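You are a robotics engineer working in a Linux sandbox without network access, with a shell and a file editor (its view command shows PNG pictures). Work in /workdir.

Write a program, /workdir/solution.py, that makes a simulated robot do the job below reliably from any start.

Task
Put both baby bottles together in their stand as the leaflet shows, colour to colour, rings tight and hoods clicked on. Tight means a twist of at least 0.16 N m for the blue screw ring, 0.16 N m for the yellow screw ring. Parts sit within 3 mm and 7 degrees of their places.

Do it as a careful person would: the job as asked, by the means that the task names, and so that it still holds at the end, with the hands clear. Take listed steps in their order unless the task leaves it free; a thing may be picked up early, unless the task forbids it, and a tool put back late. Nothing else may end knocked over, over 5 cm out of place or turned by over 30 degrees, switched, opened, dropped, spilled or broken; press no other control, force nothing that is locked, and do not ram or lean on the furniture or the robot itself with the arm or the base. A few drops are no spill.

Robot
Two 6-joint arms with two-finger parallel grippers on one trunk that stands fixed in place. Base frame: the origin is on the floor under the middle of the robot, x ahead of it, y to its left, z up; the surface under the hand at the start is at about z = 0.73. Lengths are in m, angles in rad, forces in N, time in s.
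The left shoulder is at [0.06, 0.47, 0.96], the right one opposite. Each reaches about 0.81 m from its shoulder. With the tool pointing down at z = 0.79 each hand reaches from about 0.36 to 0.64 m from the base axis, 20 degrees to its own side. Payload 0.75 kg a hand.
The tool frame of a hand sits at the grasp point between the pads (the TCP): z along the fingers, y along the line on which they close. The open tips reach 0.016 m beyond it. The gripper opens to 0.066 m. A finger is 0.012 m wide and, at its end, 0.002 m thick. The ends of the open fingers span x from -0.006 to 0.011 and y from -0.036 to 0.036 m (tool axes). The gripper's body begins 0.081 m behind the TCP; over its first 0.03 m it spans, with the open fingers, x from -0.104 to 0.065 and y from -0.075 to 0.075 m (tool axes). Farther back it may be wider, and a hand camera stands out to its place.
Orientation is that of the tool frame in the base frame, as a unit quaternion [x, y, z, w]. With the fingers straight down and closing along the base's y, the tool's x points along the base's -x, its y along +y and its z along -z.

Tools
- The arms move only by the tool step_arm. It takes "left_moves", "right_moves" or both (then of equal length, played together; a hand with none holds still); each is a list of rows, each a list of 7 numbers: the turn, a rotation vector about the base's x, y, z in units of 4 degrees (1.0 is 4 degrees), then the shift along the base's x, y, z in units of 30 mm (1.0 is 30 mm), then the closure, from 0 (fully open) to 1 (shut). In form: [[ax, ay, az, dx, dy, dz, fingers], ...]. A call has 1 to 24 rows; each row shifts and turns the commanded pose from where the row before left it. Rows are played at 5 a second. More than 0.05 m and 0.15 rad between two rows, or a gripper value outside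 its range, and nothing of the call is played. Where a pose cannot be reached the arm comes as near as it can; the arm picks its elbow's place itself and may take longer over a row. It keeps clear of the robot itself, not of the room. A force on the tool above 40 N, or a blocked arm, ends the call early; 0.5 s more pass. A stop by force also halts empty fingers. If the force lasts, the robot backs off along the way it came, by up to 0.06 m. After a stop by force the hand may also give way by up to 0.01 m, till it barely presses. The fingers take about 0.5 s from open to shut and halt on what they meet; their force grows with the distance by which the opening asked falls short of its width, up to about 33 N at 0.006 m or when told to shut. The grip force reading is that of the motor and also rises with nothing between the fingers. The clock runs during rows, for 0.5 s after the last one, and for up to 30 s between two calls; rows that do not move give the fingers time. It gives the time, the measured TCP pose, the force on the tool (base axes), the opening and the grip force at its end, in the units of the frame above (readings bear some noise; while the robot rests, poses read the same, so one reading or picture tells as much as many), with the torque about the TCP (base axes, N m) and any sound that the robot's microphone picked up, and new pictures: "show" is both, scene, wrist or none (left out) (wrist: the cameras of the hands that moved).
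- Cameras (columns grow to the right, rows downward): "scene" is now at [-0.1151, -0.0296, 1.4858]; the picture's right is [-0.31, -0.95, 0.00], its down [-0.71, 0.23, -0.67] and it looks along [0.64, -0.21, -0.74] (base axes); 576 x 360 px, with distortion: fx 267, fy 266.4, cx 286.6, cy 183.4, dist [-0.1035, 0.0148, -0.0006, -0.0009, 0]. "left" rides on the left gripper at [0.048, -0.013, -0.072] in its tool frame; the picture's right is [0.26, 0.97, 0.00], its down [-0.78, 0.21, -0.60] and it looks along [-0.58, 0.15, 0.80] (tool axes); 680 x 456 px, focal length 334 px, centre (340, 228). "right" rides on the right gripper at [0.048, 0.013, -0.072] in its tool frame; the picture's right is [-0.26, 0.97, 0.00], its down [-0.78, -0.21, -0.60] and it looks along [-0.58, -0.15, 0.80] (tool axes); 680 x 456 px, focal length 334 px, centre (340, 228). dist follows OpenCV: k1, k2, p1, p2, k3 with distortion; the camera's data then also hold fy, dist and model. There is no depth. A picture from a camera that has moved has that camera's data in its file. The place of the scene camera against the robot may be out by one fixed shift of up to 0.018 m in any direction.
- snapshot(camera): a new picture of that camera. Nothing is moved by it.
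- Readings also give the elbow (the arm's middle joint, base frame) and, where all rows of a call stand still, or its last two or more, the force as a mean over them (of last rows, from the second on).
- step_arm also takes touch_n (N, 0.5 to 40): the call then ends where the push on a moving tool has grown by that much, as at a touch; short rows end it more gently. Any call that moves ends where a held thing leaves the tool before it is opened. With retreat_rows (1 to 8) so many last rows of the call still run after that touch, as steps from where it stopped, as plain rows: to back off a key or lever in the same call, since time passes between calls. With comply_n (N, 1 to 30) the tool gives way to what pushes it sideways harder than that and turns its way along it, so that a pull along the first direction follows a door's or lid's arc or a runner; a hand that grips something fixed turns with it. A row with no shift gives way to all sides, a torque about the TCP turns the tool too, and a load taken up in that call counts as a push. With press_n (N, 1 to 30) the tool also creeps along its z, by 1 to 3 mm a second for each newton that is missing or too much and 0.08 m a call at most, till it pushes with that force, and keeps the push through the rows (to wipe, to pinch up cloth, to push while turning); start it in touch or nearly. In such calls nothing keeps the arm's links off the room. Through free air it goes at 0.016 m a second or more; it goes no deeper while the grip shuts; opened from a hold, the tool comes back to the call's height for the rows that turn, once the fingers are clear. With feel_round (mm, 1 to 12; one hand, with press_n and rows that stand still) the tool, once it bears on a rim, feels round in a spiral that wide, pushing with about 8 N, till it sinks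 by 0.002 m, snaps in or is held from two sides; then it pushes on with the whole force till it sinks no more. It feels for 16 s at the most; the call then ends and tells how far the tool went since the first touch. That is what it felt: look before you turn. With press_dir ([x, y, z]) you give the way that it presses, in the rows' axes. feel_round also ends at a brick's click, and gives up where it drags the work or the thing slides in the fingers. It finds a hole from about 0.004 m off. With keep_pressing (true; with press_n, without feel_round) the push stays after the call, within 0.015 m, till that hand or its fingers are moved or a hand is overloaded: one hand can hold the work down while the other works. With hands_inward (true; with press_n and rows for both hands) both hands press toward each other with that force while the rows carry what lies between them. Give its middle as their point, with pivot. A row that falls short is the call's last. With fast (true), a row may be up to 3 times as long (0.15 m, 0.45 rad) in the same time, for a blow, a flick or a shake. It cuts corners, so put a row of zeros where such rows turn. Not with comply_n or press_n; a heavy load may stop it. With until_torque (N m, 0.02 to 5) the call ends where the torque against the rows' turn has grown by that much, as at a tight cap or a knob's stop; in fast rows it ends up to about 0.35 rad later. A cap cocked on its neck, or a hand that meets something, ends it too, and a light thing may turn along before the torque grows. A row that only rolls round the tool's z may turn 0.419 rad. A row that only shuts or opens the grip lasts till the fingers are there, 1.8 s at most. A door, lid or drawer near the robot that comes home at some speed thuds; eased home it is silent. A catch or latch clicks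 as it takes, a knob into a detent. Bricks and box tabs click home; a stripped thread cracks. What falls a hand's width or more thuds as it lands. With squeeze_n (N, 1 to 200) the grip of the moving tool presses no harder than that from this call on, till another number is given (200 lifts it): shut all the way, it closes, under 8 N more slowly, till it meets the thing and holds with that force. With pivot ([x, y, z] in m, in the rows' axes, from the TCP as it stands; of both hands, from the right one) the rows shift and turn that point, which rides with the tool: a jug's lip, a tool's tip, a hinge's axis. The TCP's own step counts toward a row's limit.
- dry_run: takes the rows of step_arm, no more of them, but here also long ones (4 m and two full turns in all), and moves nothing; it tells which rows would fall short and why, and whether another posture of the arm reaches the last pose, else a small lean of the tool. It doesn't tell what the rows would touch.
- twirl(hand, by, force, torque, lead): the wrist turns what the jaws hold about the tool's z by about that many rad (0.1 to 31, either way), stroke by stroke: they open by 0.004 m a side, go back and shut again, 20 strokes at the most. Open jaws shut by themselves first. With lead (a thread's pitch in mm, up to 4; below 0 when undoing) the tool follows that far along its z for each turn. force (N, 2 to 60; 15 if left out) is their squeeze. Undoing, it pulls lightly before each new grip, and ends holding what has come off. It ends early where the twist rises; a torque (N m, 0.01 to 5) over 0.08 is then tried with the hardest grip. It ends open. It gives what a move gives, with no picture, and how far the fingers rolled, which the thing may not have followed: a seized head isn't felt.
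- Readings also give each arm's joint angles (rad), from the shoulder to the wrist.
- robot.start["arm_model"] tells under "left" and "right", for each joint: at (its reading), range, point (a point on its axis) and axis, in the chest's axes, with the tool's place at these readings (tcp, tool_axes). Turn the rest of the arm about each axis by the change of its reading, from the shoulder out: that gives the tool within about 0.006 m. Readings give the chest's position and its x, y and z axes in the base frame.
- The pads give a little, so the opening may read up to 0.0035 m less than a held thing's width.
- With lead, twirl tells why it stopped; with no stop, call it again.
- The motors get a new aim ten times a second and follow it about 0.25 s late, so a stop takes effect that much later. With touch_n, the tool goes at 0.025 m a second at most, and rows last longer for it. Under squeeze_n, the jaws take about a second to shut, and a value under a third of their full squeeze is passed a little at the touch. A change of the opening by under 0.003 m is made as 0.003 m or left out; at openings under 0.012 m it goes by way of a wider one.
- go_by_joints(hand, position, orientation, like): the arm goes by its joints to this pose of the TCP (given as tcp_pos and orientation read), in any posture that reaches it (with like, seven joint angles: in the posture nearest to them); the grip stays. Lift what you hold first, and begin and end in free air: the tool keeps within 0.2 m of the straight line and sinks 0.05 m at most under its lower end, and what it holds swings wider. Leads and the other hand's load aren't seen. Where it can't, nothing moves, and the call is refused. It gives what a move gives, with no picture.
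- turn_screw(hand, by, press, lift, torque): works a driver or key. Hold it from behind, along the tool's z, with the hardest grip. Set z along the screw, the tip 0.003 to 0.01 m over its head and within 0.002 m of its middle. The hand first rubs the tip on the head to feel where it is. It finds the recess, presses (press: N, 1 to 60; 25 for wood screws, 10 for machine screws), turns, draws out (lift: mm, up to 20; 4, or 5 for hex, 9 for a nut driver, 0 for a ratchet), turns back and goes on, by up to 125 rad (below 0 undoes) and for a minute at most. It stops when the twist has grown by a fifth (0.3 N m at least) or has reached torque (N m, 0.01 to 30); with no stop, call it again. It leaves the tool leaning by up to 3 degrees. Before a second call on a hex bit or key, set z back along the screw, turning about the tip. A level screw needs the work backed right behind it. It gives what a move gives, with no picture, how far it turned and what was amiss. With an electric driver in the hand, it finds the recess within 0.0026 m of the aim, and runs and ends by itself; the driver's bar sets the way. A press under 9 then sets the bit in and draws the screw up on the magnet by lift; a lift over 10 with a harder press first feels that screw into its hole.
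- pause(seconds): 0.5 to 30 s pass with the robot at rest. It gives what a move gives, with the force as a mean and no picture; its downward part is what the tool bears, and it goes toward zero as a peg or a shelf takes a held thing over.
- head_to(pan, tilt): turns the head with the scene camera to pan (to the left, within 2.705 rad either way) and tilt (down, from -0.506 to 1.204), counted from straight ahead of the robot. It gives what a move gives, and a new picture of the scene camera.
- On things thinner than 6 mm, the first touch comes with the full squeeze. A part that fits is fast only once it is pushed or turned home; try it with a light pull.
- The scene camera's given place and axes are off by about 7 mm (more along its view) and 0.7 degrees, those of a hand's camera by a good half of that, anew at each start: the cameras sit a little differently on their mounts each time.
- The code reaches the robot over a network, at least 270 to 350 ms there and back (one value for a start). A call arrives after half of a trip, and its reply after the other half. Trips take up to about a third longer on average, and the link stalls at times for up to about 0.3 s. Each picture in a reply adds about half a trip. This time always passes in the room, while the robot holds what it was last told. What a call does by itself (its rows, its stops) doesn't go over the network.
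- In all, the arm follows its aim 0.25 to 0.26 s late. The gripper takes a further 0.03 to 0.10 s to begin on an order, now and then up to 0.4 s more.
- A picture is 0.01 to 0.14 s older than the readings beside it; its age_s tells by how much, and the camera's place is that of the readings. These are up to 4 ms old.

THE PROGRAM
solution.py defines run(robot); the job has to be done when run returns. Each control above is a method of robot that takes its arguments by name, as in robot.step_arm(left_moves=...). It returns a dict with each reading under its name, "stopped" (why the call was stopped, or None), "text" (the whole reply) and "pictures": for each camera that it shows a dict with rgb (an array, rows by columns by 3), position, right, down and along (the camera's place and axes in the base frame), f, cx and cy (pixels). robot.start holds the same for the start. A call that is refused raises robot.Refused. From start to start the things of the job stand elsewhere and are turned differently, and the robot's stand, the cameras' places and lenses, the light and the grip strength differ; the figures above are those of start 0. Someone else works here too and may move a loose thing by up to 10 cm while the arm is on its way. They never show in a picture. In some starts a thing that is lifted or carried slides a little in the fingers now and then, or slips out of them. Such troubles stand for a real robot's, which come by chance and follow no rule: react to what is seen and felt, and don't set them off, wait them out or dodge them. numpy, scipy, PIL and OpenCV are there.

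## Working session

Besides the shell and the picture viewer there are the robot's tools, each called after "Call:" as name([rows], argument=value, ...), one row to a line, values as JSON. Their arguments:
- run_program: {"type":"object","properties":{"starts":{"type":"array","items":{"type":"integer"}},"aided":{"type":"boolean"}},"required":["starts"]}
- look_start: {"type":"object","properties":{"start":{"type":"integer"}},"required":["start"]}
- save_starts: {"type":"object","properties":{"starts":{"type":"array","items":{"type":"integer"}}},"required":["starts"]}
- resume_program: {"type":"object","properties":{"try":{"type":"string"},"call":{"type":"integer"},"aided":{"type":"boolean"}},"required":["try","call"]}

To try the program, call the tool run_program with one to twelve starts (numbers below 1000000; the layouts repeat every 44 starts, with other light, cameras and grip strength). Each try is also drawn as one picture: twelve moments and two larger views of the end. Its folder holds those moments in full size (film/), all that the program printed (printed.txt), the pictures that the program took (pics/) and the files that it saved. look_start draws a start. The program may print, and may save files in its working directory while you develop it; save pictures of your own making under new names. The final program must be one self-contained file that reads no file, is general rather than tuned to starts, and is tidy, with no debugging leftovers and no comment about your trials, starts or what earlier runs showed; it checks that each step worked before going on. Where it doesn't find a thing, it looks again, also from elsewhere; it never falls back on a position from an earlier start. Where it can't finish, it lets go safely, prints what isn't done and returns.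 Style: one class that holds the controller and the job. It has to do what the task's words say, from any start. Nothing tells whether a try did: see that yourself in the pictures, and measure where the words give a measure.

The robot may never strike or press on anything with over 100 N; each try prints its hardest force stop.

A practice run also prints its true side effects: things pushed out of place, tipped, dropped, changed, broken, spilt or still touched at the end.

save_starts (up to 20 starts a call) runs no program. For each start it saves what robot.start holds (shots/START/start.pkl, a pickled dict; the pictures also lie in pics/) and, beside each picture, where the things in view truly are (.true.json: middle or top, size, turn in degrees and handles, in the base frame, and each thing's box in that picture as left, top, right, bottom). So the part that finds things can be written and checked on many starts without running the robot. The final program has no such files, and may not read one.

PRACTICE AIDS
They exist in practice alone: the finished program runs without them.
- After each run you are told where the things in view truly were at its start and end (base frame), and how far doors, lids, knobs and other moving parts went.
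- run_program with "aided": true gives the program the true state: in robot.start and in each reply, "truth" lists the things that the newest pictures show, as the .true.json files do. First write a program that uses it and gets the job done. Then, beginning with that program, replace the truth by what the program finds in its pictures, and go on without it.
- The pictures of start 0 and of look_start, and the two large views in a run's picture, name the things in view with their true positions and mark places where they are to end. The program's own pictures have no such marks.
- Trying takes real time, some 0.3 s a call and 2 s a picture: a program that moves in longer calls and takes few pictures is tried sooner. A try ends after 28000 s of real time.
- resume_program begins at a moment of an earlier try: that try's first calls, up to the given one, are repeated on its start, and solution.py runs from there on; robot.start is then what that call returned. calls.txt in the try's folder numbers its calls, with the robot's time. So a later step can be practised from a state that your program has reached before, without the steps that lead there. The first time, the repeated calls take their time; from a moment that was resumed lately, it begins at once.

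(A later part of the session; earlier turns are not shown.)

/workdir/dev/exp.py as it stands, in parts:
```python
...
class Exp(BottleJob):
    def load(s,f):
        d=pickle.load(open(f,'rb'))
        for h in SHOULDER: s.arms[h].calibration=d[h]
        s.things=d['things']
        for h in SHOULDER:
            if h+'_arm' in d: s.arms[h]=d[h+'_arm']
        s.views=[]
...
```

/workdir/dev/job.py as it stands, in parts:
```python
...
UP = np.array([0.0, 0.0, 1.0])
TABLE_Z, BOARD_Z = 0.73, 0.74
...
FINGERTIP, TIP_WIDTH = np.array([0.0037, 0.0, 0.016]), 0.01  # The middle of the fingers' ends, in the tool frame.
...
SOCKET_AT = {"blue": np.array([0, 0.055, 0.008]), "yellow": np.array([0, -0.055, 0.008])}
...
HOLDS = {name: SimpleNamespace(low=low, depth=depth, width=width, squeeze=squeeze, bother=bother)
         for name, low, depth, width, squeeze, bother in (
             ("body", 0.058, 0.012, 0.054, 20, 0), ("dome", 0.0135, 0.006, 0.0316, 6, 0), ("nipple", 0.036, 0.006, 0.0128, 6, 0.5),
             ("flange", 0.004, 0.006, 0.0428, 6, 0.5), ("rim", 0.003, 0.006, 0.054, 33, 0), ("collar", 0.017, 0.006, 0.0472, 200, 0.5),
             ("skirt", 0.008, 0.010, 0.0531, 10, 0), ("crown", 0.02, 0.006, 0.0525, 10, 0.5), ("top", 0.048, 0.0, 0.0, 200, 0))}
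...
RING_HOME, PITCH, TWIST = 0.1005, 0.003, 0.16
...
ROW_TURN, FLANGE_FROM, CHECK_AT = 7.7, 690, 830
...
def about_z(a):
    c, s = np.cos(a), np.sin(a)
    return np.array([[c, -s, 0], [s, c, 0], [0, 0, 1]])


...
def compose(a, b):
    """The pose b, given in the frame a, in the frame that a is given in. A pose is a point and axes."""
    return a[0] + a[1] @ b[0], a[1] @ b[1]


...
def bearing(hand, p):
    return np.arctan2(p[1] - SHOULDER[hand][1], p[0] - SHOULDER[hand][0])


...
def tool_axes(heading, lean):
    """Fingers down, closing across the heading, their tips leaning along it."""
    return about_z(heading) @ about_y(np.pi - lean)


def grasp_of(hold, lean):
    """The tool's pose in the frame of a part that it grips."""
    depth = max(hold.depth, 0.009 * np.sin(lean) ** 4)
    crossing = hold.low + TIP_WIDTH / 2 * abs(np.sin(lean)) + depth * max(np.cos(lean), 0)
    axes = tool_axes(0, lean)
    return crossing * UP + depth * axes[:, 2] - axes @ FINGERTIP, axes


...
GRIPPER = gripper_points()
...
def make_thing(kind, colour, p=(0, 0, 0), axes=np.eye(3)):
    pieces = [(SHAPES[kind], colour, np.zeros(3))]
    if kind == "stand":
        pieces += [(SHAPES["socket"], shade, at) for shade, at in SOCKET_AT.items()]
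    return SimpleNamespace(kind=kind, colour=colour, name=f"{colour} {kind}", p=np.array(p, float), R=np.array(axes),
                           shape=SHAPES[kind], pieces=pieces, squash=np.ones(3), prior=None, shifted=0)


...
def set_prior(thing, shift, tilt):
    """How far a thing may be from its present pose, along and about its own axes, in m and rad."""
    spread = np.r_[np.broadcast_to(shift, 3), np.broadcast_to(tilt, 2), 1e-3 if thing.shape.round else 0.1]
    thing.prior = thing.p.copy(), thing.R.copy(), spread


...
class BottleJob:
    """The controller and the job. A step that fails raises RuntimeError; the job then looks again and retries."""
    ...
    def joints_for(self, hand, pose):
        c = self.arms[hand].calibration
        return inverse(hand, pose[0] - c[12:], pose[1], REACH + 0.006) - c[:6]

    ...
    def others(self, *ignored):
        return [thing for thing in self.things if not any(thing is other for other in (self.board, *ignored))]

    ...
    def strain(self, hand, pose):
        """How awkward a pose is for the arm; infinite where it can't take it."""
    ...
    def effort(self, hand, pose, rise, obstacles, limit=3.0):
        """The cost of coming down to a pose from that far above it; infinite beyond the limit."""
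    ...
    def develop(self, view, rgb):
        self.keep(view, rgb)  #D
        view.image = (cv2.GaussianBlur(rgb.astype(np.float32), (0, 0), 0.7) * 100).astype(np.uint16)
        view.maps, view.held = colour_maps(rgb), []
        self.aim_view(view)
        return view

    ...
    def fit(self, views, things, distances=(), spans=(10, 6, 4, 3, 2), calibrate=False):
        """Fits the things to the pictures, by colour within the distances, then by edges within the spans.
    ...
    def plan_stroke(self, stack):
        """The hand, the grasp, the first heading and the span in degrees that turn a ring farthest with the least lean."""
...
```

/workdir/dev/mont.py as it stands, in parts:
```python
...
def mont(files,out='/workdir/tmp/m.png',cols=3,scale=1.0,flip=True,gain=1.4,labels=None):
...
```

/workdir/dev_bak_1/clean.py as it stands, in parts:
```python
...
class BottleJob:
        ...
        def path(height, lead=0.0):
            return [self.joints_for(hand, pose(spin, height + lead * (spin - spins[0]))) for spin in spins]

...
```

```bash
cd /workdir; cat > tmp/sh.py <<'E'
import pickle,cv2,numpy as np,sys
sys.path.insert(0,'dev'); from mont import mont
S=pickle.load(open('runs/071_start102/shots.pkl','rb'))
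ims=[];labs=[]
for i in eval(sys.argv[1]):
    tag,total,at,press,png,F,T=S[i]; im=cv2.imdecode(png,1)[...,::-1]
    ims.append(cv2.resize(im[130:420,190:470],None,fx=1.8,fy=1.8,interpolation=cv2.INTER_CUBIC)); labs.append(f'{i} {tag} {total:.0f} p{press}')
print([(i,s[0],int(s[1])) for i,s in enumerate(S)])
mont(ims,cols=4,scale=1.0,gain=1.2,labels=labs)
E
python3 tmp/sh.py "[0,10,12,20,30,42,45,46]"
```

```text
[(0, 'a', 552), (1, 'a', 552), (2, 'a', 567), (3, 'a', 582), (4, 'a', 596), (5, 'a', 612), (6, 'a', 627), (7, 'a', 643), (8, 'a', 658), (9, 'a', 673), (10, 'a', 688), (11, 'b0', 688), (12, 'b0', 689), (13, 'b0', 695), (14, 'b0', 702), (15, 'b0', 710), (16, 'b0', 718), (17, 'b0', 725), (18, 'b0', 732), (19, 'b0', 739), (20, 'b0', 747), (21, 'b0', 754), (22, 'b0', 761), (23, 'b0', 768), (24, 'b0', 775), (25, 'b0', 782), (26, 'b0', 790), (27, 'b0', 797), (28, 'b0', 803), (29, 'b0', 809), (30, 'b0', 815), (31, 'b0', 814), (32, 'b0', 802), (33, 'b0', 786), (34, 'b0', 772), (35, 'b0', 757), (36, 'b0', 743), (37, 'b0', 727), (38, 'b0', 713), (39, 'b0', 697), (40, 'b0', 683), (41, 'b1', 683), (42, 'b1', 683), (43, 'b1', 690), (44, 'b1', 698), (45, 'b1', 699), (46, 'b1', 699), (47, 'b1', 685), (48, 'b1', 677), (49, 'b2', 678), (50, 'b2', 678), (51, 'b2', 685), (52, 'b2', 692), (53, 'b2', 699), (54, 'b2', 707), (55, 'b2', 714), (56, 'b2', 721), (57, 'b2', 729), (58, 'b2', 736), (59, 'b2', 743), (60, 'b2', 751), (61, 'b2', 758), (62, 'b2', 765), (63, 'b2', 773), (64, 'b2', 779), (65, 'b2', 787), (66, 'b2', 792), (67, 'b2', 799), (68, 'b2', 804), (69, 'b2', 805), (70, 'b2', 791), (71, 'b2', 776), (72, 'b2', 761), (73, 'b2', 745), (74, 'b2', 731), (75, 'b2', 716), (76, 'b2', 701), (77, 'b2', 686), (78, 'b2', 672), (79, 'b3', 671), (80, 'b3', 671), (81, 'b3', 678), (82, 'b3',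 686), (83, 'b3', 692), (84, 'b3', 700), (85, 'b3', 707), (86, 'b3', 715), (87, 'b3', 722), (88, 'b3', 730), (89, 'b3', 737), (90, 'b3', 744), (91, 'b3', 752), (92, 'b3', 759), (93, 'b3', 766), (94, 'b3', 772), (95, 'b3', 779), (96, 'b3', 787), (97, 'b3', 793), (98, 'b3', 799), (99, 'b3', 799), (100, 'b3', 785), (101, 'b3', 771), (102, 'b3', 755), (103, 'b3', 740), (104, 'b3', 725), (105, 'b3', 710), (106, 'b3', 696), (107, 'b3', 680), (108, 'b3', 666)]
```

View /workdir/tmp/m.png

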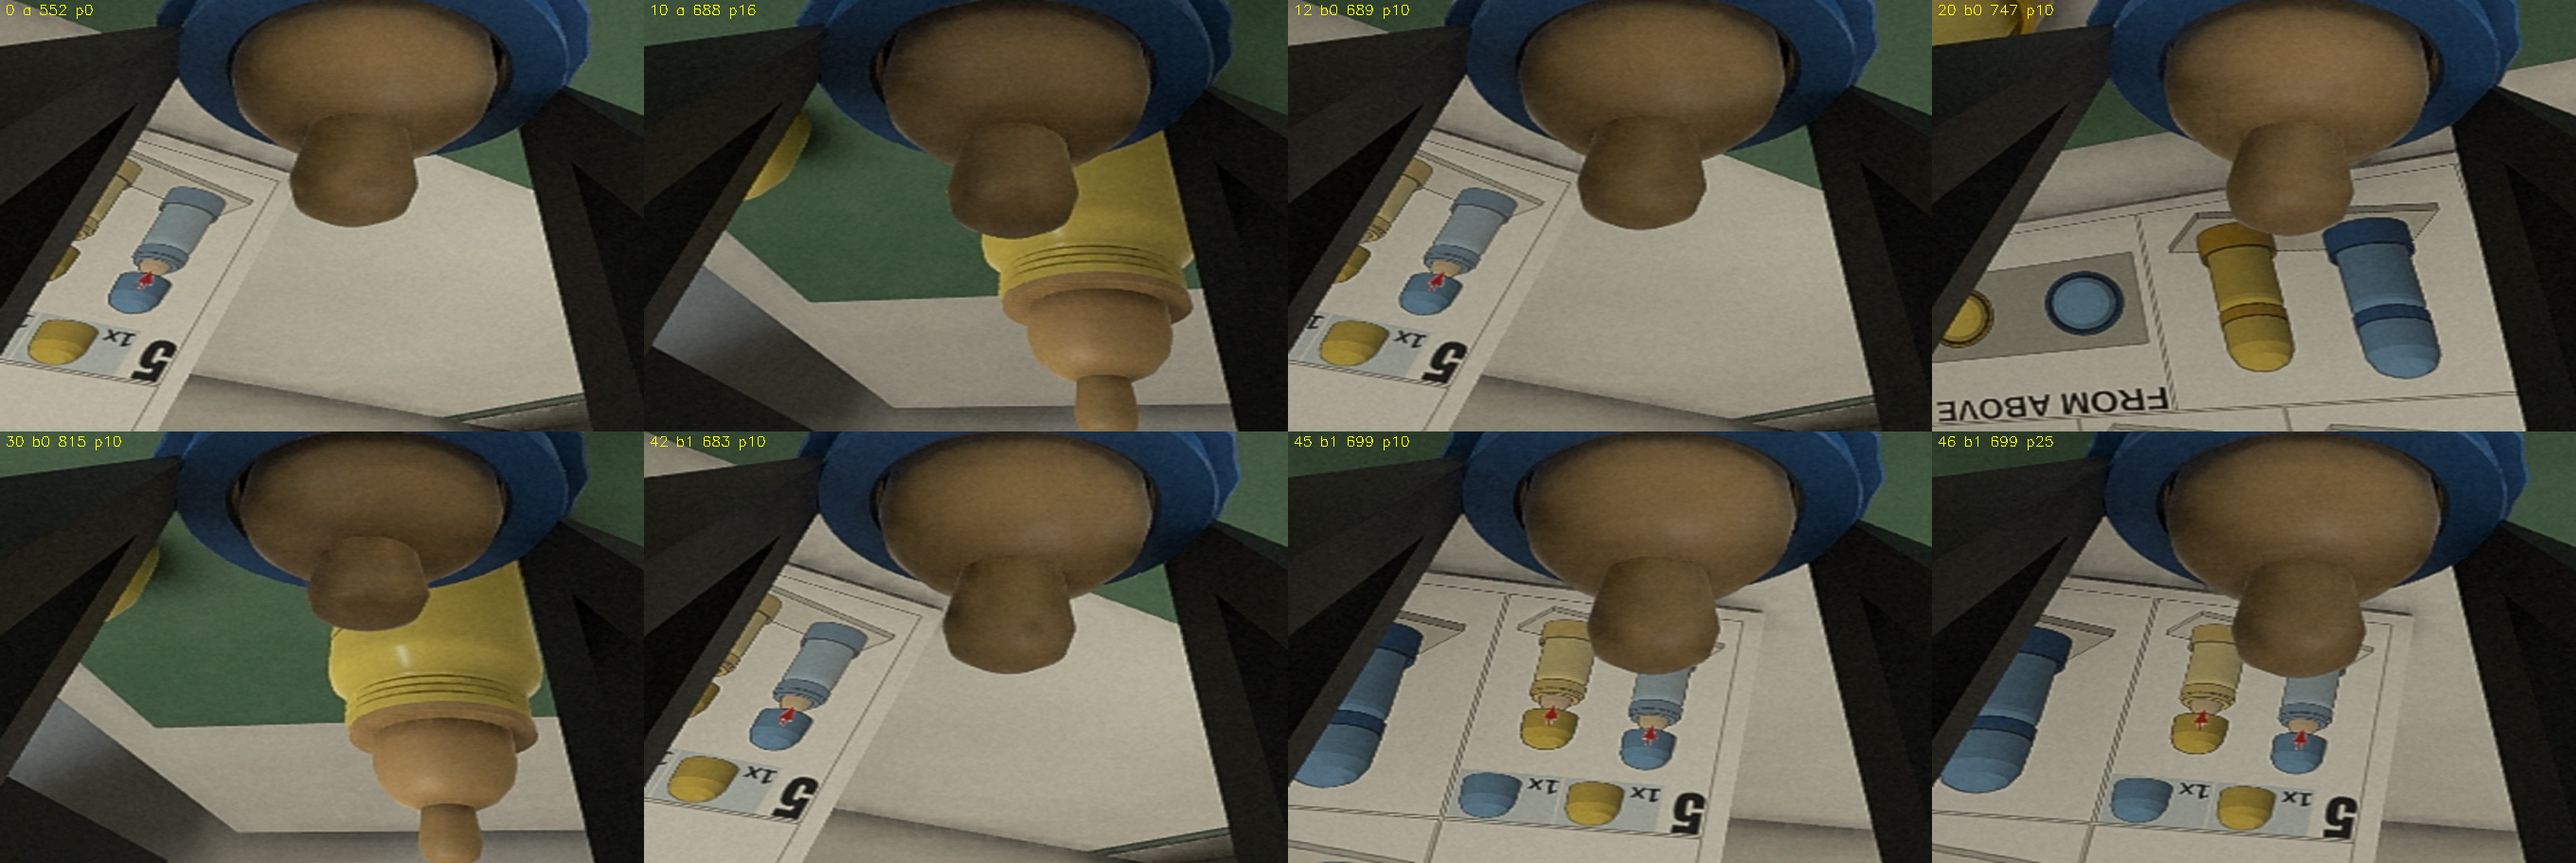

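```bash
cd /workdir; cat > tmp/sh2.py <<'E'
import sys; sys.path.insert(0,'dev')
from job import *
S=pickle.load(open('runs/071_start102/shots.pkl','rb'))
state,foot,_,_=pickle.load(open('runs/067_start102/state690.pkl','rb'))
J=BottleJob.__new__(BottleJob); J.__dict__.update(state); J.keep=lambda *a:None
J0,v0=None,pickle.load(open(sorted(__import__('glob').glob('runs/071_start102/dbg/0*stand.pkl'))[-1],'rb'))[0]
stack=J.stacks['blue']; hand,grasp,heading,span=J.plan_stroke(stack)
pose=compose((foot+0.101*UP,about_z(heading)),grasp); q=J.joints_for(hand,pose)
for i,(tag,total,at,press,png,F,T) in enumerate(S):
    rgb=cv2.imdecode(png,1)
    v=SimpleNamespace(hand=hand,f=v0.f,centre=v0.centre,error=np.zeros(6),q=q); J.develop(v,rgb)
    ring=make_thing('ring','blue',foot+0.101*UP); teat=make_thing('teat','tan',foot+0.101*UP+(0.1058-max(0.101,0.107-total/120000))*UP)
    J.things=[ring,teat]; set_prior(ring,0.003,0.003); set_prior(teat,0.003,0.003)
    s=J.fit([v],[ring,teat],(),(12,8,5,3,2,2))
    d=(teat.p-ring.p)@about_z(heading)*1000
    w=about_z(-np.radians(at))@d
    print(i,tag,int(total),int(at),press,'ring frame',np.round(d,2),'world',np.round(w[:2],2),'e',round(np.hypot(*d[:2]),2),np.round(s,2))
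E
python3 tmp/sh2.py
```

```text
0 a 552 0 0 ring frame [ 0.32 -0.65  3.18] world [ 0.32 -0.65] e 0.72 [0.74 1.  ]
1 a 552 0 16 ring frame [ 0.21 -0.63  3.25] world [ 0.2  -0.63] e 0.67 [0.8  0.99]
2 a 567 15 16 ring frame [ 0.29 -0.64  3.41] world [ 0.11 -0.69] e 0.7 [0.78 1.  ]
3 a 582 30 16 ring frame [ 0.55 -0.53  3.5 ] world [ 0.2  -0.73] e 0.76 [0.8  0.96]
4 a 596 46 16 ring frame [ 0.52 -0.51  3.87] world [-0.01 -0.72] e 0.72 [0.82 0.97]
5 a 612 61 16 ring frame [ 0.58 -0.37  4.07] world [-0.05 -0.69] e 0.69 [0.78 0.98]
6 a 627 76 16 ring frame [ 0.92 -0.09  3.94] world [ 0.12 -0.92] e 0.92 [0.78 0.99]
7 a 643 92 16 ring frame [0.63 0.11 4.07] world [ 0.08 -0.64] e 0.64 [0.72 0.99]
8 a 658 107 16 ring frame [1.55 0.68 3.65] world [ 0.19 -1.68] e 1.69 [0.74 0.99]
9 a 673 122 16 ring frame [1.52 0.93 3.72] world [-0.04 -1.78] e 1.78 [0.66 0.96]
10 a 688 137 16 ring frame [1.46 1.18 3.3 ] world [-0.29 -1.85] e 1.87 [0.72 0.99]
11 b0 688 0 0 ring frame [ 0.3  -0.72  4.28] world [ 0.3  -0.72] e 0.78 [0.81 0.98]
12 b0 689 0 10 ring frame [ 0.28 -0.72  4.3 ] world [ 0.28 -0.72] e 0.78 [0.81 0.96]
13 b0 695 7 10 ring frame [ 0.41 -0.64  4.31] world [ 0.32 -0.69] e 0.76 [0.82 0.98]
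14 b0 702 15 10 ring frame [ 0.41 -0.65  4.46] world [ 0.22 -0.74] e 0.77 [0.86 0.98]
15 b0 710 23 10 ring frame [ 0.54 -0.62  4.47] world [ 0.26 -0.78] e 0.83 [0.8  0.98]
16 b0 718 30 10 ring frame [ 0.52 -0.59  4.63] world [ 0.15 -0.78] e 0.79 [0.81 0.99]
17 b0 725 38 10 ring frame [ 0.6  -0.55  4.7 ] world [ 0.13 -0.81] e 0.82 [0.85 0.99]
18 b0 732 45 10 ring frame [ 0.56 -0.52  4.91] world [ 0.02 -0.77] e 0.77 [0.83 0.99]
19 b0 739 53 10 ring frame [ 0.8  -0.42  4.92] world [ 0.14 -0.89] e 0.9 [0.86 0.95]
20 b0 747 61 10 ring frame [ 0.69 -0.35  4.77] world [ 0.03 -0.78] e 0.78 [0.85 0.97]
21 b0 754 68 10 ring frame [ 1.05 -0.03  3.71] world [ 0.36 -0.98] e 1.05 [0.82 0.99]
22 b0 761 76 10 ring frame [0.82 0.1  3.06] world [ 0.29 -0.77] e 0.83 [0.77 0.94]
23 b0 768 83 10 ring frame [0.49 0.27 2.55] world [ 0.33 -0.46] e 0.56 [0.74 0.87]
24 b0 775 91 10 ring frame [-0.09  0.22  2.07] world [0.22 0.08] e 0.24 [0.73 0.79]
25 b0 782 98 10 ring frame [0.71 0.5  1.02] world [ 0.39 -0.79] e 0.88 [0.76 0.86]
26 b0 790 106 10 ring frame [0.24 0.13 3.07] world [ 0.06 -0.27] e 0.27 [0.75 0.52]
27 b0 797 114 10 ring frame [0.1  0.2  2.89] world [ 0.14 -0.17] e 0.22 [0.74 0.46]
28 b0 803 121 10 ring frame [0.21 0.32 2.38] world [ 0.17 -0.35] e 0.39 [0.77 0.45]
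29 b0 809 129 10 ring frame [-0.05  0.34  2.34] world [ 0.29 -0.17] e 0.34 [0.74 0.45]
30 b0 815 136 10 ring frame [-0.88  0.21  2.38] world [0.79 0.44] e 0.91 [0.77 0.45]
31 b0 814 137 25 ring frame [0.43 0.51 2.02] world [ 0.03 -0.67] e 0.67 [0.69 0.45]
32 b0 802 121 25 ring frame [0.5  0.41 2.71] world [ 0.08 -0.64] e 0.64 [0.67 0.45]
33 b0 786 106 25 ring frame [-0.96  0.31  1.58] world [0.58 0.83] e 1.01 [0.69 0.78]
34 b0 772 91 25 ring frame [0.02 0.16 1.95] world [ 0.16 -0.03] e 0.17 [0.74 0.82]
35 b0 757 76 25 ring frame [0.83 0.08 3.44] world [ 0.27 -0.78] e 0.83 [0.74 0.92]
36 b0 743 61 25 ring frame [ 0.75 -0.36  4.86] world [ 0.04 -0.83] e 0.83 [0.79 0.97]
37 b0 727 45 25 ring frame [ 0.46 -0.51  5.18] world [-0.05 -0.69] e 0.69 [0.74 0.94]
38 b0 713 30 25 ring frame [ 0.56 -0.4   4.32] world [ 0.28 -0.63] e 0.69 [0.71 0.97]
39 b0 697 15 25 ring frame [ 0.3  -0.55  4.22] world [ 0.14 -0.61] e 0.63 [0.72 0.97]
40 b0 683 0 25 ring frame [ 0.12 -0.6   4.22] world [ 0.12 -0.6 ] e 0.61 [0.73 1.  ]
41 b1 683 0 0 ring frame [0.2  0.13 4.31] world [0.2  0.13] e 0.24 [0.8  0.99]
42 b1 683 0 10 ring frame [0.15 0.15 4.37] world [0.15 0.15] e 0.21 [0.82 0.99]
43 b1 690 7 10 ring frame [0.23 0.12 4.31] world [0.25 0.09] e 0.26 [0.79 1.  ]
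44 b1 698 15 10 ring frame [0.3  0.22 4.36] world [0.34 0.13] e 0.37 [0.81 0.99]
45 b1 699 23 10 ring frame [0.3  0.21 4.32] world [0.36 0.08] e 0.37 [0.75 0.99]
46 b1 699 23 25 ring frame [0.5  0.34 4.07] world [0.59 0.12] e 0.6 [0.76 0.98]
47 b1 685 7 25 ring frame [0.45 0.32 3.94] world [0.49 0.26] e 0.56 [0.72 0.99]
48 b1 677 0 25 ring frame [0.29 0.23 3.99] world [0.3  0.23] e 0.38 [0.76 0.96]
49 b2 678 0 0 ring frame [ 0.23 -0.73  4.19] world [ 0.23 -0.73] e 0.77 [0.85 1.  ]
50 b2 678 0 10 ring frame [ 0.22 -0.74  4.18] world [ 0.22 -0.74] e 0.77 [0.84 1.  ]
51 b2 685 7 10 ring frame [ 0.29 -0.73  4.29] world [ 0.19 -0.76] e 0.79 [0.86 1.  ]
52 b2 692 15 10 ring frame [ 0.36 -0.67  4.36] world [ 0.17 -0.74] e 0.76 [0.83 1.  ]
53 b2 699 23 10 ring frame [ 0.4  -0.67  4.41] world [ 0.11 -0.78] e 0.78 [0.8  0.98]
54 b2 707 30 10 ring frame [ 0.57 -0.63  4.44] world [ 0.17 -0.83] e 0.84 [0.81 1.  ]
55 b2 714 38 10 ring frame [ 0.53 -0.62  4.61] world [ 0.03 -0.81] e 0.81 [0.85 0.98]
56 b2 721 45 10 ring frame [ 0.54 -0.6   4.85] world [-0.05 -0.8 ] e 0.8 [0.86 0.98]
57 b2 729 53 10 ring frame [ 0.64 -0.53  4.87] world [-0.05 -0.83] e 0.83 [0.81 1.  ]
58 b2 736 61 10 ring frame [ 0.71 -0.51  4.85] world [-0.1  -0.87] e 0.87 [0.81 0.99]
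59 b2 743 68 10 ring frame [ 0.78 -0.41  4.97] world [-0.09 -0.87] e 0.88 [0.83 0.99]
60 b2 751 76 10 ring frame [ 1.03 -0.21  4.16] world [ 0.04 -1.05] e 1.05 [0.86 0.99]
61 b2 758 83 10 ring frame [0.99 0.15 3.15] world [ 0.26 -0.97] e 1.01 [0.76 0.89]
62 b2 765 91 10 ring frame [0.4  0.07 2.94] world [ 0.07 -0.4 ] e 0.41 [0.72 0.89]
63 b2 773 98 10 ring frame [0.34 0.25 2.09] world [ 0.19 -0.37] e 0.42 [0.73 0.86]
64 b2 779 106 10 ring frame [1.65 0.83 1.78] world [ 0.32 -1.81] e 1.84 [0.74 0.62]
65 b2 787 114 10 ring frame [0.56 0.2  2.96] world [-0.05 -0.59] e 0.59 [0.74 0.49]
66 b2 792 121 10 ring frame [0.71 0.34 2.72] world [-0.08 -0.78] e 0.79 [0.77 0.49]
67 b2 799 129 10 ring frame [0.76 0.43 2.27] world [-0.15 -0.86] e 0.87 [0.73 0.48]
68 b2 804 136 10 ring frame [0.71 0.43 2.19] world [-0.23 -0.79] e 0.83 [0.74 0.48]
69 b2 805 137 25 ring frame [0.49 0.48 2.45] world [-0.03 -0.68] e 0.69 [0.66 0.43]
70 b2 791 121 25 ring frame [0.56 0.33 3.04] world [-0.02 -0.64] e 0.65 [0.7  0.44]
71 b2 776 106 25 ring frame [-0.51  0.35  2.28] world [0.49 0.39] e 0.62 [0.69 0.83]
72 b2 761 91 25 ring frame [-0.01 -0.08  3.36] world [-0.08  0.01] e 0.08 [0.71 0.89]
73 b2 745 76 25 ring frame [ 0.91 -0.08  4.38] world [ 0.14 -0.9 ] e 0.91 [0.7  0.98]
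74 b2 731 61 25 ring frame [ 0.63 -0.48  5.19] world [-0.12 -0.79] e 0.8 [0.73 0.96]
75 b2 716 45 25 ring frame [ 0.47 -0.65  5.1 ] world [-0.14 -0.79] e 0.8 [0.75 0.97]
76 b2 701 30 25 ring frame [ 0.5  -0.51  4.38] world [ 0.17 -0.69] e 0.71 [0.69 1.  ]
77 b2 686 15 25 ring frame [ 0.18 -0.58  4.11] world [ 0.02 -0.6 ] e 0.6 [0.73 0.98]
78 b2 672 0 25 ring frame [-0.01 -0.66  4.21] world [-0.01 -0.66] e 0.66 [0.72 1.  ]
79 b3 671 0 0 ring frame [ 0.1  -0.79  4.23] world [ 0.1  -0.79] e 0.8 [0.78 1.  ]
80 b3 671 0 10 ring frame [ 0.1  -0.76  4.22] world [ 0.09 -0.76] e 0.77 [0.77 1.  ]
81 b3 678 7 10 ring frame [ 0.03 -0.78  4.45] world [-0.07 -0.77] e 0.78 [0.83 1.  ]
82 b3 686 15 10 ring frame [ 0.3  -0.7   4.44] world [ 0.1  -0.76] e 0.76 [0.81 0.98]
83 b3 692 23 10 ring frame [ 0.41 -0.72  4.43] world [ 0.09 -0.82] e 0.82 [0.82 0.97]
84 b3 700 30 10 ring frame [ 0.45 -0.71  4.52] world [ 0.02 -0.84] e 0.84 [0.79 1.  ]
85 b3 707 38 10 ring frame [ 0.48 -0.66  4.55] world [-0.03 -0.81] e 0.81 [0.79 0.98]
86 b3 715 45 10 ring frame [ 0.51 -0.62  4.68] world [-0.09 -0.8 ] e 0.81 [0.82 0.98]
87 b3 722 53 10 ring frame [ 0.61 -0.59  4.83] world [-0.11 -0.84] e 0.85 [0.85 0.99]
88 b3 730 61 10 ring frame [ 0.69 -0.53  4.89] world [-0.13 -0.86] e 0.87 [0.85 0.98]
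89 b3 737 68 10 ring frame [ 0.67 -0.47  4.87] world [-0.2  -0.79] e 0.82 [0.81 0.99]
90 b3 744 76 10 ring frame [ 0.77 -0.38  4.84] world [-0.18 -0.84] e 0.86 [0.82 0.99]
91 b3 752 83 10 ring frame [ 0.93 -0.14  4.05] world [-0.04 -0.94] e 0.94 [0.79 0.99]
92 b3 759 91 10 ring frame [1.37 0.36 2.68] world [ 0.33 -1.38] e 1.42 [0.72 0.96]
93 b3 766 98 10 ring frame [0.19 0.03 2.97] world [ 0.   -0.19] e 0.19 [0.72 0.89]
94 b3 772 106 10 ring frame [0.28 0.35 2.23] world [ 0.26 -0.37] e 0.45 [0.71 0.87]
95 b3 779 114 10 ring frame [0.42 0.47 1.22] world [ 0.25 -0.58] e 0.63 [0.72 0.83]
96 b3 787 121 10 ring frame [0.2  0.17 3.25] world [ 0.03 -0.26] e 0.26 [0.75 0.45]
97 b3 793 129 10 ring frame [0.49 0.32 2.87] world [-0.06 -0.58] e 0.58 [0.76 0.48]
98 b3 799 136 10 ring frame [0.63 0.41 2.44] world [-0.18 -0.73] e 0.75 [0.76 0.48]
99 b3 799 137 25 ring frame [0.73 0.44 2.87] world [-0.23 -0.82] e 0.85 [0.67 0.48]
100 b3 785 121 25 ring frame [0.39 0.47 0.73] world [ 0.19 -0.58] e 0.61 [0.64 0.7 ]
101 b3 771 106 25 ring frame [-0.07  0.32  2.72] world [ 0.33 -0.02] e 0.33 [0.73 0.86]
102 b3 755 91 25 ring frame [ 0.   -0.1   3.99] world [-0.1  0. ] e 0.1 [0.71 0.87]
103 b3 740 76 25 ring frame [ 0.96 -0.18  4.85] world [ 0.05 -0.98] e 0.98 [0.68 0.98]
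104 b3 725 61 25 ring frame [ 0.67 -0.47  5.31] world [-0.09 -0.82] e 0.82 [0.71 0.98]
105 b3 710 45 25 ring frame [ 0.42 -0.52  5.05] world [-0.08 -0.67] e 0.67 [0.7  0.97]
106 b3 696 30 25 ring frame [ 0.86 -0.3   4.5 ] world [ 0.59 -0.7 ] e 0.91 [0.68 0.95]
107 b3 680 15 25 ring frame [ 0.02 -0.49  4.08] world [-0.11 -0.47] e 0.49 [0.74 1.  ]
108 b3 666 0 25 ring frame [ 0.07 -0.57  3.79] world [ 0.06 -0.57] e 0.57 [0.7 1. ]
```

```bash
cd /workdir; grep -E "^== tighten|stroke|turn -?[0-9]|count|  ring |!!" runs/060_start8/notes.txt | cut -c1-200 | sed -n 14,40p; for r in 061 062 063; do echo == $r; cat runs/${r}_start8/printed.txt | cut -c1-230 | head -60; done
```

```text
      turn 1 F [-6.6, 6.3, 21.3] T [-0.1, -0.15, 0.11] want 22 press 18 count 606 rise -0.01 stalls 0
   count 606 off [-1.  -0.9  0.5] TRUE z 0.85 rel 139 bottle 128.0 [0.45, 0.04, 0.804] stand yaw -90.0
      turn 2 F [4.9, -4.3, 22.1] T [0.12, 0.0, 0.1] want 22 press 17 count 619 rise -0.02 stalls 0
      turn 2 F [3.3, -2.9, 20.5] T [0.01, -0.07, 0.13] want 22 press 17 count 635 rise 0.01 stalls 0
      turn 2 F [4.9, -4.2, 22.0] T [0.12, 0.03, 0.1] want 22 press 18 count 650 rise -0.02 stalls 0
      turn 2 F [4.6, -4.3, 19.2] T [0.09, 0.0, 0.1] want 21 press 17 count 666 rise -0.01 stalls 0
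      turn 2 F [-3.2, 3.3, 15.4] T [-0.14, -0.18, 0.09] want 17 press 14 count 681 rise -0.02 stalls 0
      turn 2 F [-3.0, 4.3, 14.9] T [0.03, -0.2, 0.14] want 15 press 13 count 696 rise 0.03 stalls 0
      turn 2 F [-4.1, 4.4, 15.8] T [-0.08, -0.23, 0.15] want 15 press 13 count 712 rise 0.03 stalls 0
      turn 2 F [-5.4, 5.0, 14.2] T [-0.05, -0.19, 0.14] want 15 press 12 count 727 rise 0.02 stalls 0
   count 727 off [-1.3 -0.1  0.7] TRUE z 0.849 rel 17 bottle 124.0 [0.45, 0.04, 0.804] stand yaw -90.0
      turn 2 F [4.1, -5.3, 16.7] T [0.28, 0.08, 0.22] want 15 press 10 count 733 rise 0.10 stalls 1
      turn 2 F [3.8, -4.4, 21.9] T [0.14, 0.05, 0.25] want 21 press 15 count 733 rise 0.13 stalls 2
      turn 2 F [5.9, -6.9, 26.4] T [0.23, 0.01, 0.31] want 27 press 20 count 733 rise 0.19 stalls 2
   count 733 off [-1.1  0.1  0.4] TRUE z 0.849 rel 17 bottle 79.0 [0.45, 0.04, 0.804] stand yaw -90.0
      turn -2 F [5.5, -6.4, 25.1] T [-0.06, 0.08, -0.27] want 27 press 18 count 735 rise 0.15 stalls 3
      turn -2 F [8.5, -7.5, 29.9] T [0.0, -0.02, -0.29] want 30 press 24 count 735 rise 0.17 stalls 4
      turn -2 F [8.5, -8.2, 31.4] T [0.11, -0.03, -0.31] want 31 press 25 count 735 rise 0.19 stalls 5
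      turn -2 F [7.3, -7.5, 32.7] T [0.16, -0.07, -0.33] want 32 press 26 count 735 rise 0.21 stalls 6
      turn -2 F [5.4, -5.2, 32.1] T [0.12, -0.21, -0.33] want 33 press 26 count 735 rise 0.21 stalls 7
      turn -2 F [-4.1, 8.7, 29.6] T [0.09, -0.21, -0.33] want 34 press 28 count 735 rise 0.21 stalls 8
      turn -2 F [-5.6, 10.5, 32.8] T [0.18, -0.01, -0.44] want 35 press 31 count 735 rise 0.32 stalls 9
      turn -2 F [-7.6, 12.6, 33.2] T [0.0, 0.03, -0.4] want 35 press 31 count 735 rise 0.28 stalls 10
   count 735 off [-0.2  0.6  0.5] TRUE z 0.849 rel 18 bottle -161.0 [0.451, 0.04, 0.804] stand yaw -90.0
      turn -2 F [3.6, -2.1, 24.3] T [-0.15, -0.02, -0.22] want 35 press 18 count 737 rise 0.10 stalls 11
      turn -2 F [7.9, -7.5, 32.4] T [0.02, 0.08, -0.35] want 35 press 24 count 737 rise 0.23 stalls 12
      turn -2 F [9.9, -8.6, 34.5] T [0.08, 0.07, -0.4] want 35 press 26 count 737 rise 0.28 stalls 13
== 061
bit 0 press 3 side (0, 0, 0) F [0.1, 1.4, 6.2] T [-0.07, -0.03, 0.0] rel 17 bottle 124 t0 ring [0.45, 0.04, 0.859] 0.849 t0 stand [0.45, -0.015]
bit -2 press 3 side (0, 0, 0) F [-3.1, 4.9, 6.1] T [-0.05, -0.04, -0.1] rel 17 bottle 139 t0 ring [0.451, 0.041, 0.859] 0.849 t0 stand [0.45, -0.015]
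bit -2 press 3 side (0, 0, 0) F [-5.1, 6.9, 5.6] T [-0.08, -0.09, -0.14] rel 18 bottle 154 t0 ring [0.45, 0.041, 0.859] 0.849 t0 stand [0.45, -0.015]
bit 4 press 3 side (0, 0, 0) F [-4.0, 4.3, 6.3] T [-0.09, -0.15, 0.12] rel 18 bottle 124 t0 ring [0.449, 0.039, 0.859] 0.849 t0 stand [0.45, -0.015]
bit -2 press 8 side (0, 0, 0) F [-2.3, 3.3, 11.1] T [-0.07, -0.07, -0.19] rel 17 bottle 139 t0 ring [0.45, 0.041, 0.859] 0.848 t0 stand [0.45, -0.015]
bit -2 press 8 side (0, 0, 0) F [-4.1, 4.7, 10.2] T [-0.11, -0.08, -0.17] rel 18 bottle 154 t0 ring [0.45, 0.042, 0.859] 0.848 t0 stand [0.45, -0.015]
bit 4 press 8 side (0, 0, 0) F [5.1, -6.6, 14.0] T [0.12, -0.01, 0.17] rel 18 bottle 124 t0 ring [0.45, 0.039, 0.859] 0.849 t0 stand [0.45, -0.015]
bit -2 press 8 side (0, 4, 0) F [-1.4, -1.5, 12.8] T [-0.43, 0.21, -0.17] rel 18 bottle 138 t1 ring [0.449, 0.043, 0.86] 0.848 t1 stand [0.45, -0.015]
bit -2 press 8 side (0, 4, 0) F [-4.1, 2.1, 11.4] T [-0.51, 0.11, -0.23] rel 17 bottle 154 t1 ring [0.448, 0.042, 0.86] 0.848 t1 stand [0.45, -0.014]
bit 4 press 8 side (0, 4, 0) F [4.4, -8.1, 14.1] T [-0.01, 0.2, 0.24] rel 17 bottle 124 t1 ring [0.449, 0.042, 0.859] 0.848 t1 stand [0.45, -0.014]
bit -2 press 8 side (0, -4, 0) F [-3.6, 8.3, 11.3] T [0.29, -0.21, -0.2] rel 18 bottle 138 t1 ring [0.45, 0.04, 0.859] 0.848 t1 stand [0.45, -0.014]
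bit -2 press 8 side (0, -4, 0) F [-0.6, 4.1, 12.6] T [0.48, 0.05, -0.24] rel 18 bottle 153 t0 ring [0.45, 0.039, 0.859] 0.848 t0 stand [0.45, -0.014]
bit 4 press 8 side (0, -4, 0) F [3.6, -1.1, 14.6] T [0.33, -0.01, 0.19] rel 17 bottle 124 t1 ring [0.451, 0.039, 0.859] 0.848 t1 stand [0.45, -0.015]
bit -2 press 14 side (0, 7, 0) F [0.8, -4.8, 20.7] T [-0.48, 0.44, -0.29] rel 17 bottle 138 t2 ring [0.447, 0.044, 0.86] 0.848 t2 stand [0.45, -0.014]
bit -2 press 14 side (0, 7, 0) F [-4.1, 2.1, 16.7] T [-0.7, 0.26, -0.28] rel 18 bottle 153 t1 ring [0.451, 0.05, 0.859] 0.848 t1 stand [0.46, -0.006]
bit 4 press 14 side (0, 7, 0) F [5.1, -7.4, 20.8] T [-0.34, 0.4, 0.28] rel 18 bottle 124 t1 ring [0.452, 0.049, 0.859] 0.848 t1 stand [0.46, -0.006]
bit -2 press 14 side (0, -7, 0) F [-2.4, 7.5, 15.6] T [0.49, -0.43, -0.25] rel 18 bottle 137 t1 ring [0.45, 0.036, 0.86] 0.848 t2 stand [0.458, -0.019]
bit -2 press 14 side (0, -7, 0) F [-2.3, 9.0, 17.0] T [0.74, -0.16, -0.27] rel 17 bottle 153 t1 ring [0.449, 0.037, 0.86] 0.848 t2 stand [0.458, -0.019]
bit 4 press 14 side (0, -7, 0) F [3.5, 0.5, 17.1] T [0.68, -0.36, 0.18] rel 17 bottle 123 t1 ring [0.449, 0.034, 0.859] 0.848 t1 stand [0.458, -0.019]
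bit -2 press 20 side (0, 10, 0) F [-1.8, -2.6, 25.5] T [-0.56, 0.48, -0.31] rel 18 bottle 137 t3 ring [0.45, 0.051, 0.86] 0.848 t3 stand [0.474, -0.002]
bit -2 press 20 side (0, 10, 0) F [-6.3, 4.9, 24.5] T [-0.93, 0.38, -0.3] rel 18 bottle 153 t2 ring [0.453, 0.056, 0.86] 0.848 t2 stand [0.482, 0.008]
bit 4 press 20 side (0, 10, 0) F [6.0, -10.4, 30.3] T [-0.46, 0.61, 0.3] rel 18 bottle 124 t1 ring [0.455, 0.056, 0.859] 0.848 t1 stand [0.482, 0.008]
bit -2 press 20 side (0, -10, 0) F [-2.9, 10.7, 22.1] T [0.73, -0.44, -0.31] rel 17 bottle 137 t2 ring [0.448, 0.032, 0.86] 0.848 t2 stand [0.474, -0.017]
bit -2 press 20 side (0, -10, 0) F [-3.5, 11.4, 23.8] T [0.89, -0.27, -0.34] rel 18 bottle 152 t2 ring [0.447, 0.033, 0.86] 0.848 t2 stand [0.474, -0.017]
bit 4 press 20 side (0, -10, 0) F [5.4, -0.7, 25.1] T [0.99, -0.51, 0.23] rel 18 bottle 122 t1 ring [0.447, 0.03, 0.859] 0.848 t1 stand [0.474, -0.017]
released rel 18 bottle 121 t0 ring [0.445, 0.031, 0.859] 0.849 t0 stand [0.474, -0.017]
== 062
('626(9) 641(11) 656(10) 672(10) 687(17)', 0)
{'press': 11} fwd 702(12) 717(7) 733(11) 747(13) 762(13) 777(16) 790(15) 803(14)
    back 790(-13) 774(-13) 759(-13) 744(-9) 728t(-10) 714t(-12) 699(-13) 684(-15)
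{'press': 11} fwd 699(11) 714(11) 729(11) 744(11) 759(16) 774(9) 787(13) 801(13)
    back 788(-13) 772(-9) 757(-10) 742(-12) 726(-13) 711(-16) 697(-13) 682(-16)
{'press': 24} fwd 694(9) 709(7) 724(10) 740(10) 755(16) 770(17) 785(15) 800(14)
    back 788(-15) 772(-13) 757(-12) 742(-14) 727(-14) 712(-16) 697(-11) 682(-16)
{'press': 24} fwd 696(8) 711(8) 727(8) 742(8) 757(12) 772(10) 787(10) 801(11)
    back 789(-11) 774(-10) 759(-14) 744(-13) 729t(-12) 714t(-15) 698(-12) 684(-13)
{'press': 5} fwd 698(8) 712(16) 713*15(17) 712*16(17)
    back 712*-14t(-25) 712*-16t(-30)
    back 712*-13(-30) 712*-15(-36)
    back 712*-12(-38) 712*-15(-23)
    back 712*-14(-29) 712*-15(-36)
locked
== 063
('625(13) 642(7) 656(14) 672(9) 687(13)', 0)
pass 3
  t60 per 3 n 16 688->799 spin 12 bt 0 F [-5.3, 3.8, 21.9] T 0.14
  t73 per 1 n -15 799->684 spin -2 bt 1 F [-5.2, 8.9, 25.8] T -0.16
pass 1
  t85 per 1 n 15 684->798 spin 2 bt 0 F [-5.8, 4.3, 21.4] T 0.13
  t97 per 1 n -15 798->685 spin -2 bt 0 F [-5.3, 9.1, 21.3] T -0.15
pass 3
  t105 per 3 n 15 685->793 spin 6 bt 0 F [-5.8, 4.3, 21.5] T 0.12
  t112 per 3 n -14 793->685 spin -1 bt 0 F [-3.6, 8.3, 23.0] T -0.13
pass 1
  t147 per 1 n 16 687->807 spin 3 bt 0 F [-7.6, 5.5, 23.0] T 0.15
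  t165 per 1 n -16 807->686 spin -2 bt 0 F [-5.0, 8.5, 23.6] T -0.16
pass 3
  t173 per 3 n 16 686->803 spin 6 bt 0 F [-7.0, 4.1, 23.6] T 0.12
  t182 per 3 n -16 803->686 spin -2 bt 0 F [-4.9, 8.5, 25.4] T -0.17
pass 1
  t198 per 1 n 16 686->804 spin 1 bt 0 F [-7.7, 6.2, 22.7] T 0.16
  t216 per 1 n -16 804->686 spin -2 bt 0 F [-5.6, 8.5, 22.9] T -0.13
pass 3
  t224 per 3 n 16 686->801 spin 5 bt 0 F [-5.8, 5.4, 21.5] T 0.11
  t233 per 3 n -15 801->685 spin -1 bt 0 F [-5.9, 8.3, 23.7] T -0.09
pass 1
  t248 per 1 n 15 685->801 spin 2 bt 0 F [-7.3, 6.7, 22.2] T 0.18
  t266 per 1 n -15 801->685 spin -2 bt 0 F [-4.6, 8.9, 23.2] T -0.15
pass 3
  t275 per 3 n 15 685->795 spin 8 bt 0 F [-5.5, 6.0, 24.8] T 0.11
  t282 per 3 n -15 795->685 spin -1 bt 0 F [-4.0, 8.6, 22.7] T -0.17
pass 1
  t296 per 1 n 15 685->794 spin 2 bt 0 F [-5.4, 6.6, 21.7] T 0.15
  t308 per 1 n -14 794->685 spin -2 bt 0 F [-5.1, 7.6, 23.6] T -0.12
pass 3
  t342 per 3 n 16 685->799 spin 9 bt 0 F [-8.6, 5.8, 23.8] T 0.1
  t350 per 3 n -15 799->686 spin -2 bt 0 F [-5.1, 8.7, 23.0] T -0.13
pass 1
  t367 per 1 n 15 686->799 spin 3 bt 0 F [-6.5, 4.6, 22.1] T 0.15
  t380 per 1 n -15 799->684 spin -2 bt 0 F [-4.9, 7.6, 23.5] T -0.12
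pass 3
  t388 per 3 n 15 684->797 spin 3 bt 0 F [-7.0, 4.9, 21.3] T 0.14
  t393 per 3 n -15 797->685 spin -1 bt 0 F [-5.2, 8.1, 23.5] T -0.14
pass 1
  t408 per 1 n 15 685->796 spin 3 bt 0 F [-7.0, 6.2, 21.6] T 0.11
  t423 per 1 n -15 796->686 spin -3 bt 0 F [-4.0, 9.1, 22.5] T -0.13
pass 3
  t432 per 3 n 15 686->789 spin 9 bt 0 F [-6.8, 5.1, 20.7] T 0.17
  t441 per 3 n -14 789->685 spin -1 bt 0 F [-5.1, 7.5, 22.5] T -0.11
pass 1
  t481 per 1 n 16 684->804 spin 2 bt 0 F [-6.7, 4.1, 21.8] T 0.19
  t497 per 1 n -16 804->686 spin -3 bt 0 F [-4.3, 7.3, 23.3] T -0.12
pass 3
  t504 per 3 n 16 686->798 spin 9 bt 0 F [-7.1, 3.7, 22.5] T 0.12
  t510 per 3 n -15 798->684 spin -1 bt 0 F [-5.1, 7.5, 23.6] T -0.1
pass 1
  t526 per 1 n 15 684->781 spin 17 bt 0 F [-7.4, 5.7, 22.4] T 0.29
  t545 per 1 n -13 781->782 spin -98 bt 0 F [-3.8, 6.7, 26.9] T -0.34
  t553 per 3 n 5 782->781 spin 36 bt 0 F [7.0, -7.1, 26.2] T 0.31
  t560 per 3 n -8 781->782 spin -61 bt 0 F [-6.4, 10.2, 26.2] T -0.35
  t565 per 3 n 8 782->782 spin 60 bt 0 F [6.5, -7.2, 27.0] T 0.28
  t571 per 3 n -8 782->781 spin -60 bt 0 F [-6.2, 11.0, 26.1] T -0.34
  t578 per 3 n 8 781->782 spin 60 bt 0 F [6.3, -6.6, 26.8] T 0.28
```

```bash
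cd /workdir; ls shots | wc -l; python3 - <<'E'
import json,glob,collections
c=collections.Counter()
for s in range(44):
    f=glob.glob(f'shots/{s}/pics/*scene*.true.json')
    if not f: print('no',s); continue
    T=json.load(open(f[0])); T=T if isinstance(T,list) else T.get('things',T)
    st=[t for t in T if t['name'].endswith('stand')][0]; b=[t for t in T if t['name'].endswith('board')][0]
    c[tuple(st['centre'][:2]),st['yaw'],tuple(b['centre'][:2])]+=1
for k,v in sorted(c.items()): print(k,v)
E
```

```text
60
((0.4, -0.115), -90.0, (0.37, -0.115)) 2
((0.4, -0.065), -90.0, (0.37, -0.065)) 4
((0.4, -0.015), -90.0, (0.37, -0.015)) 1
((0.45, -0.165), -90.0, (0.42, -0.165)) 3
((0.45, -0.115), -90.0, (0.42, -0.115)) 2
((0.45, -0.065), -90.0, (0.42, -0.065)) 3
((0.45, -0.015), -90.0, (0.42, -0.015)) 25
((0.5, -0.065), -90.0, (0.47, -0.065)) 2
((0.5, -0.015), -90.0, (0.47, -0.015)) 2
```

```bash
cd /workdir; cat > tmp/hold2.py <<'E'
import sys; sys.path.insert(0,'dev')
from job import *
from scipy.spatial import cKDTree
state,foot,_,_=pickle.load(open('runs/067_start102/state690.pkl','rb'))
J=BottleJob.__new__(BottleJob); J.__dict__.update(state)
for a in J.arms.values(): a.calibration=np.zeros(15)
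def steady_pose(stack,heading,lean,z):
    axes=tool_axes(heading,lean)
    return stack.p+z*UP+0.006*axes[:,2]-axes@FINGERTIP,axes
for sx,sy in ((0.4,-0.115),(0.4,-0.065),(0.4,-0.015),(0.45,-0.165),(0.45,-0.115),(0.45,-0.065),(0.45,-0.015),(0.5,-0.065),(0.5,-0.015)):
  J.stand.p=np.array([sx,sy,BOARD_Z]); J.stand.R=np.eye(3); J.board.p=np.array([sx-0.03,sy,TABLE_Z])
  for col,st in J.stacks.items(): st.p=J.stand.p+SOCKET_AT[col]
  J.things=[J.board,J.stand,*J.stacks.values()]
  for col,stack in J.stacks.items():
   for holder,turner in (('right','left'),('left','right')):
    res=[]
    for lean in (1.15,1.3,1.45,1.57,-1.15,-1.3):
        for z in (0.055,0.065,0.075):
            for hd in np.radians(np.arange(-180,180,15)):
                pose=steady_pose(stack,hd,lean,z)
                back=(pose[0]-0.04*pose[1][:,2],pose[1])
                s=max(J.strain(holder,pose),J.strain(holder,back))
                if s==np.inf: continue
                room=min(J.room(p,J.others(stack)) for p in (pose,back))
                if room<0.008: continue
                res.append((s,lean,z,round(np.degrees(hd)),round(room,3),pose))
    C={}
    for tl in (0,0.2,0.4,0.6,0.8):
        grasp=grasp_of(HOLDS['collar'],tl)
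        spins=bearing(turner,stack.p)+np.radians(np.arange(13,-14,-1)*ROW_TURN)
        P=[compose((stack.p+RING_HOME*UP,about_z(sp)),grasp) for sp in spins]
        C[tl]=[(GRIPPER@p[1].T+p[0],J.effort(turner,p,0.04,J.others(stack),tl**2+0.55)<np.inf) for p in P]
    out=[]
    for s,lean,z,hd,room,pose in res:
        tree=cKDTree(GRIPPER@pose[1].T+pose[0])
        for tl in C:
            d=np.array([tree.query(p)[0].min() if ok else 0 for p,ok in C[tl]])
            out.append((int((d>0.025).sum()),round(d.max(),3),tl,round(s,2),lean,z,hd,room))
    print((sx,sy),col,'holder',holder,len(res),sorted(out,reverse=True)[:1])
E
time python3 tmp/hold2.py
```

```text
(0.4, -0.115) blue holder right 0 []
(0.4, -0.115) blue holder left 23 [(27, 0.034, 0, 0.43, 1.57, 0.075, -105, 0.017)]
(0.4, -0.115) yellow holder right 49 [(0, 0, 0.8, 0.48, 1.3, 0.075, 150, 0.034)]
(0.4, -0.115) yellow holder left 0 []
(0.4, -0.065) blue holder right 0 []
(0.4, -0.065) blue holder left 27 [(23, 0.036, 0.2, 0.39, 1.57, 0.075, -120, 0.017)]
(0.4, -0.065) yellow holder right 43 [(3, 0.05, 0.6, 0.34, 1.3, 0.055, 135, 0.019)]
(0.4, -0.065) yellow holder left 0 []
(0.4, -0.015) blue holder right 0 []
(0.4, -0.015) blue holder left 33 [(15, 0.044, 0.4, 0.38, 1.45, 0.065, -120, 0.017)]
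(0.4, -0.015) yellow holder right 35 [(9, 0.049, 0.4, 0.37, 1.3, 0.055, 120, 0.019)]
(0.4, -0.015) yellow holder left 0 []
(0.45, -0.165) blue holder right 36 [(0, 0.011, 0.8, 0.46, 1.57, 0.075, -15, 0.017)]
(0.45, -0.165) blue holder left 20 [(11, 0.049, 0.4, 0.41, 1.3, 0.055, -90, 0.019)]
(0.45, -0.165) yellow holder right 59 [(0, 0, 0.8, 0.48, 1.45, 0.075, -15, 0.026)]
(0.45, -0.165) yellow holder left 0 []
(0.45, -0.115) blue holder right 29 [(1, 0.028, 0.8, 0.52, 1.45, 0.075, 0, 0.027)]
(0.45, -0.115) blue holder left 32 [(16, 0.035, 0.4, 0.41, 1.45, 0.075, -105, 0.027)]
(0.45, -0.115) yellow holder right 54 [(0, 0, 0.8, 0.49, 1.57, 0.075, -15, 0.017)]
(0.45, -0.115) yellow holder left 0 []
(0.45, -0.065) blue holder right 26 [(4, 0.037, 0.8, 0.52, 1.57, 0.075, 0, 0.017)]
(0.45, -0.065) blue holder left 44 [(17, 0.036, 0.4, 0.41, 1.57, 0.075, -105, 0.017)]
(0.45, -0.065) yellow holder right 57 [(0, 0, 0.8, 0.5, 1.15, 0.065, 135, 0.028)]
(0.45, -0.065) yellow holder left 4 [(2, 0.029, 0.6, 0.48, 1.15, 0.065, -15, 0.022)]
(0.45, -0.015) blue holder right 18 [(3, 0.039, 0.8, 0.43, 1.3, 0.055, 15, 0.019)]
(0.45, -0.015) blue holder left 50 [(7, 0.05, 0.4, 0.36, 1.3, 0.055, -120, 0.019)]
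(0.45, -0.015) yellow holder right 51 [(5, 0.048, 0.6, 0.35, 1.3, 0.055, 120, 0.019)]
(0.45, -0.015) yellow holder left 13 [(5, 0.042, 0.8, 0.41, 1.3, 0.055, -15, 0.019)]
(0.5, -0.065) blue holder right 21 [(0, 0.022, 0.8, 0.42, 1.45, 0.065, 0, 0.017)]
(0.5, -0.065) blue holder left 33 [(8, 0.042, 0.4, 0.42, 1.45, 0.065, -90, 0.017)]
(0.5, -0.065) yellow holder right 48 [(0, 0, 0.8, 0.45, 1.15, 0.055, 120, 0.018)]
(0.5, -0.065) yellow holder left 0 []
(0.5, -0.015) blue holder right 15 [(2, 0.033, 0.8, 0.42, 1.3, 0.055, 15, 0.019)]
(0.5, -0.015) blue holder left 41 [(5, 0.039, 0.6, 0.38, 1.45, 0.065, -105, 0.017)]
(0.5, -0.015) yellow holder right 44 [(2, 0.037, 0.8, 0.43, 1.45, 0.065, 90, 0.017)]
(0.5, -0.015) yellow holder left 8 [(3, 0.03, 0.8, 0.4, 1.3, 0.065, -15, 0.024)]
real	0m7.134s
user	0m7.062s
sys	0m0.097s
```

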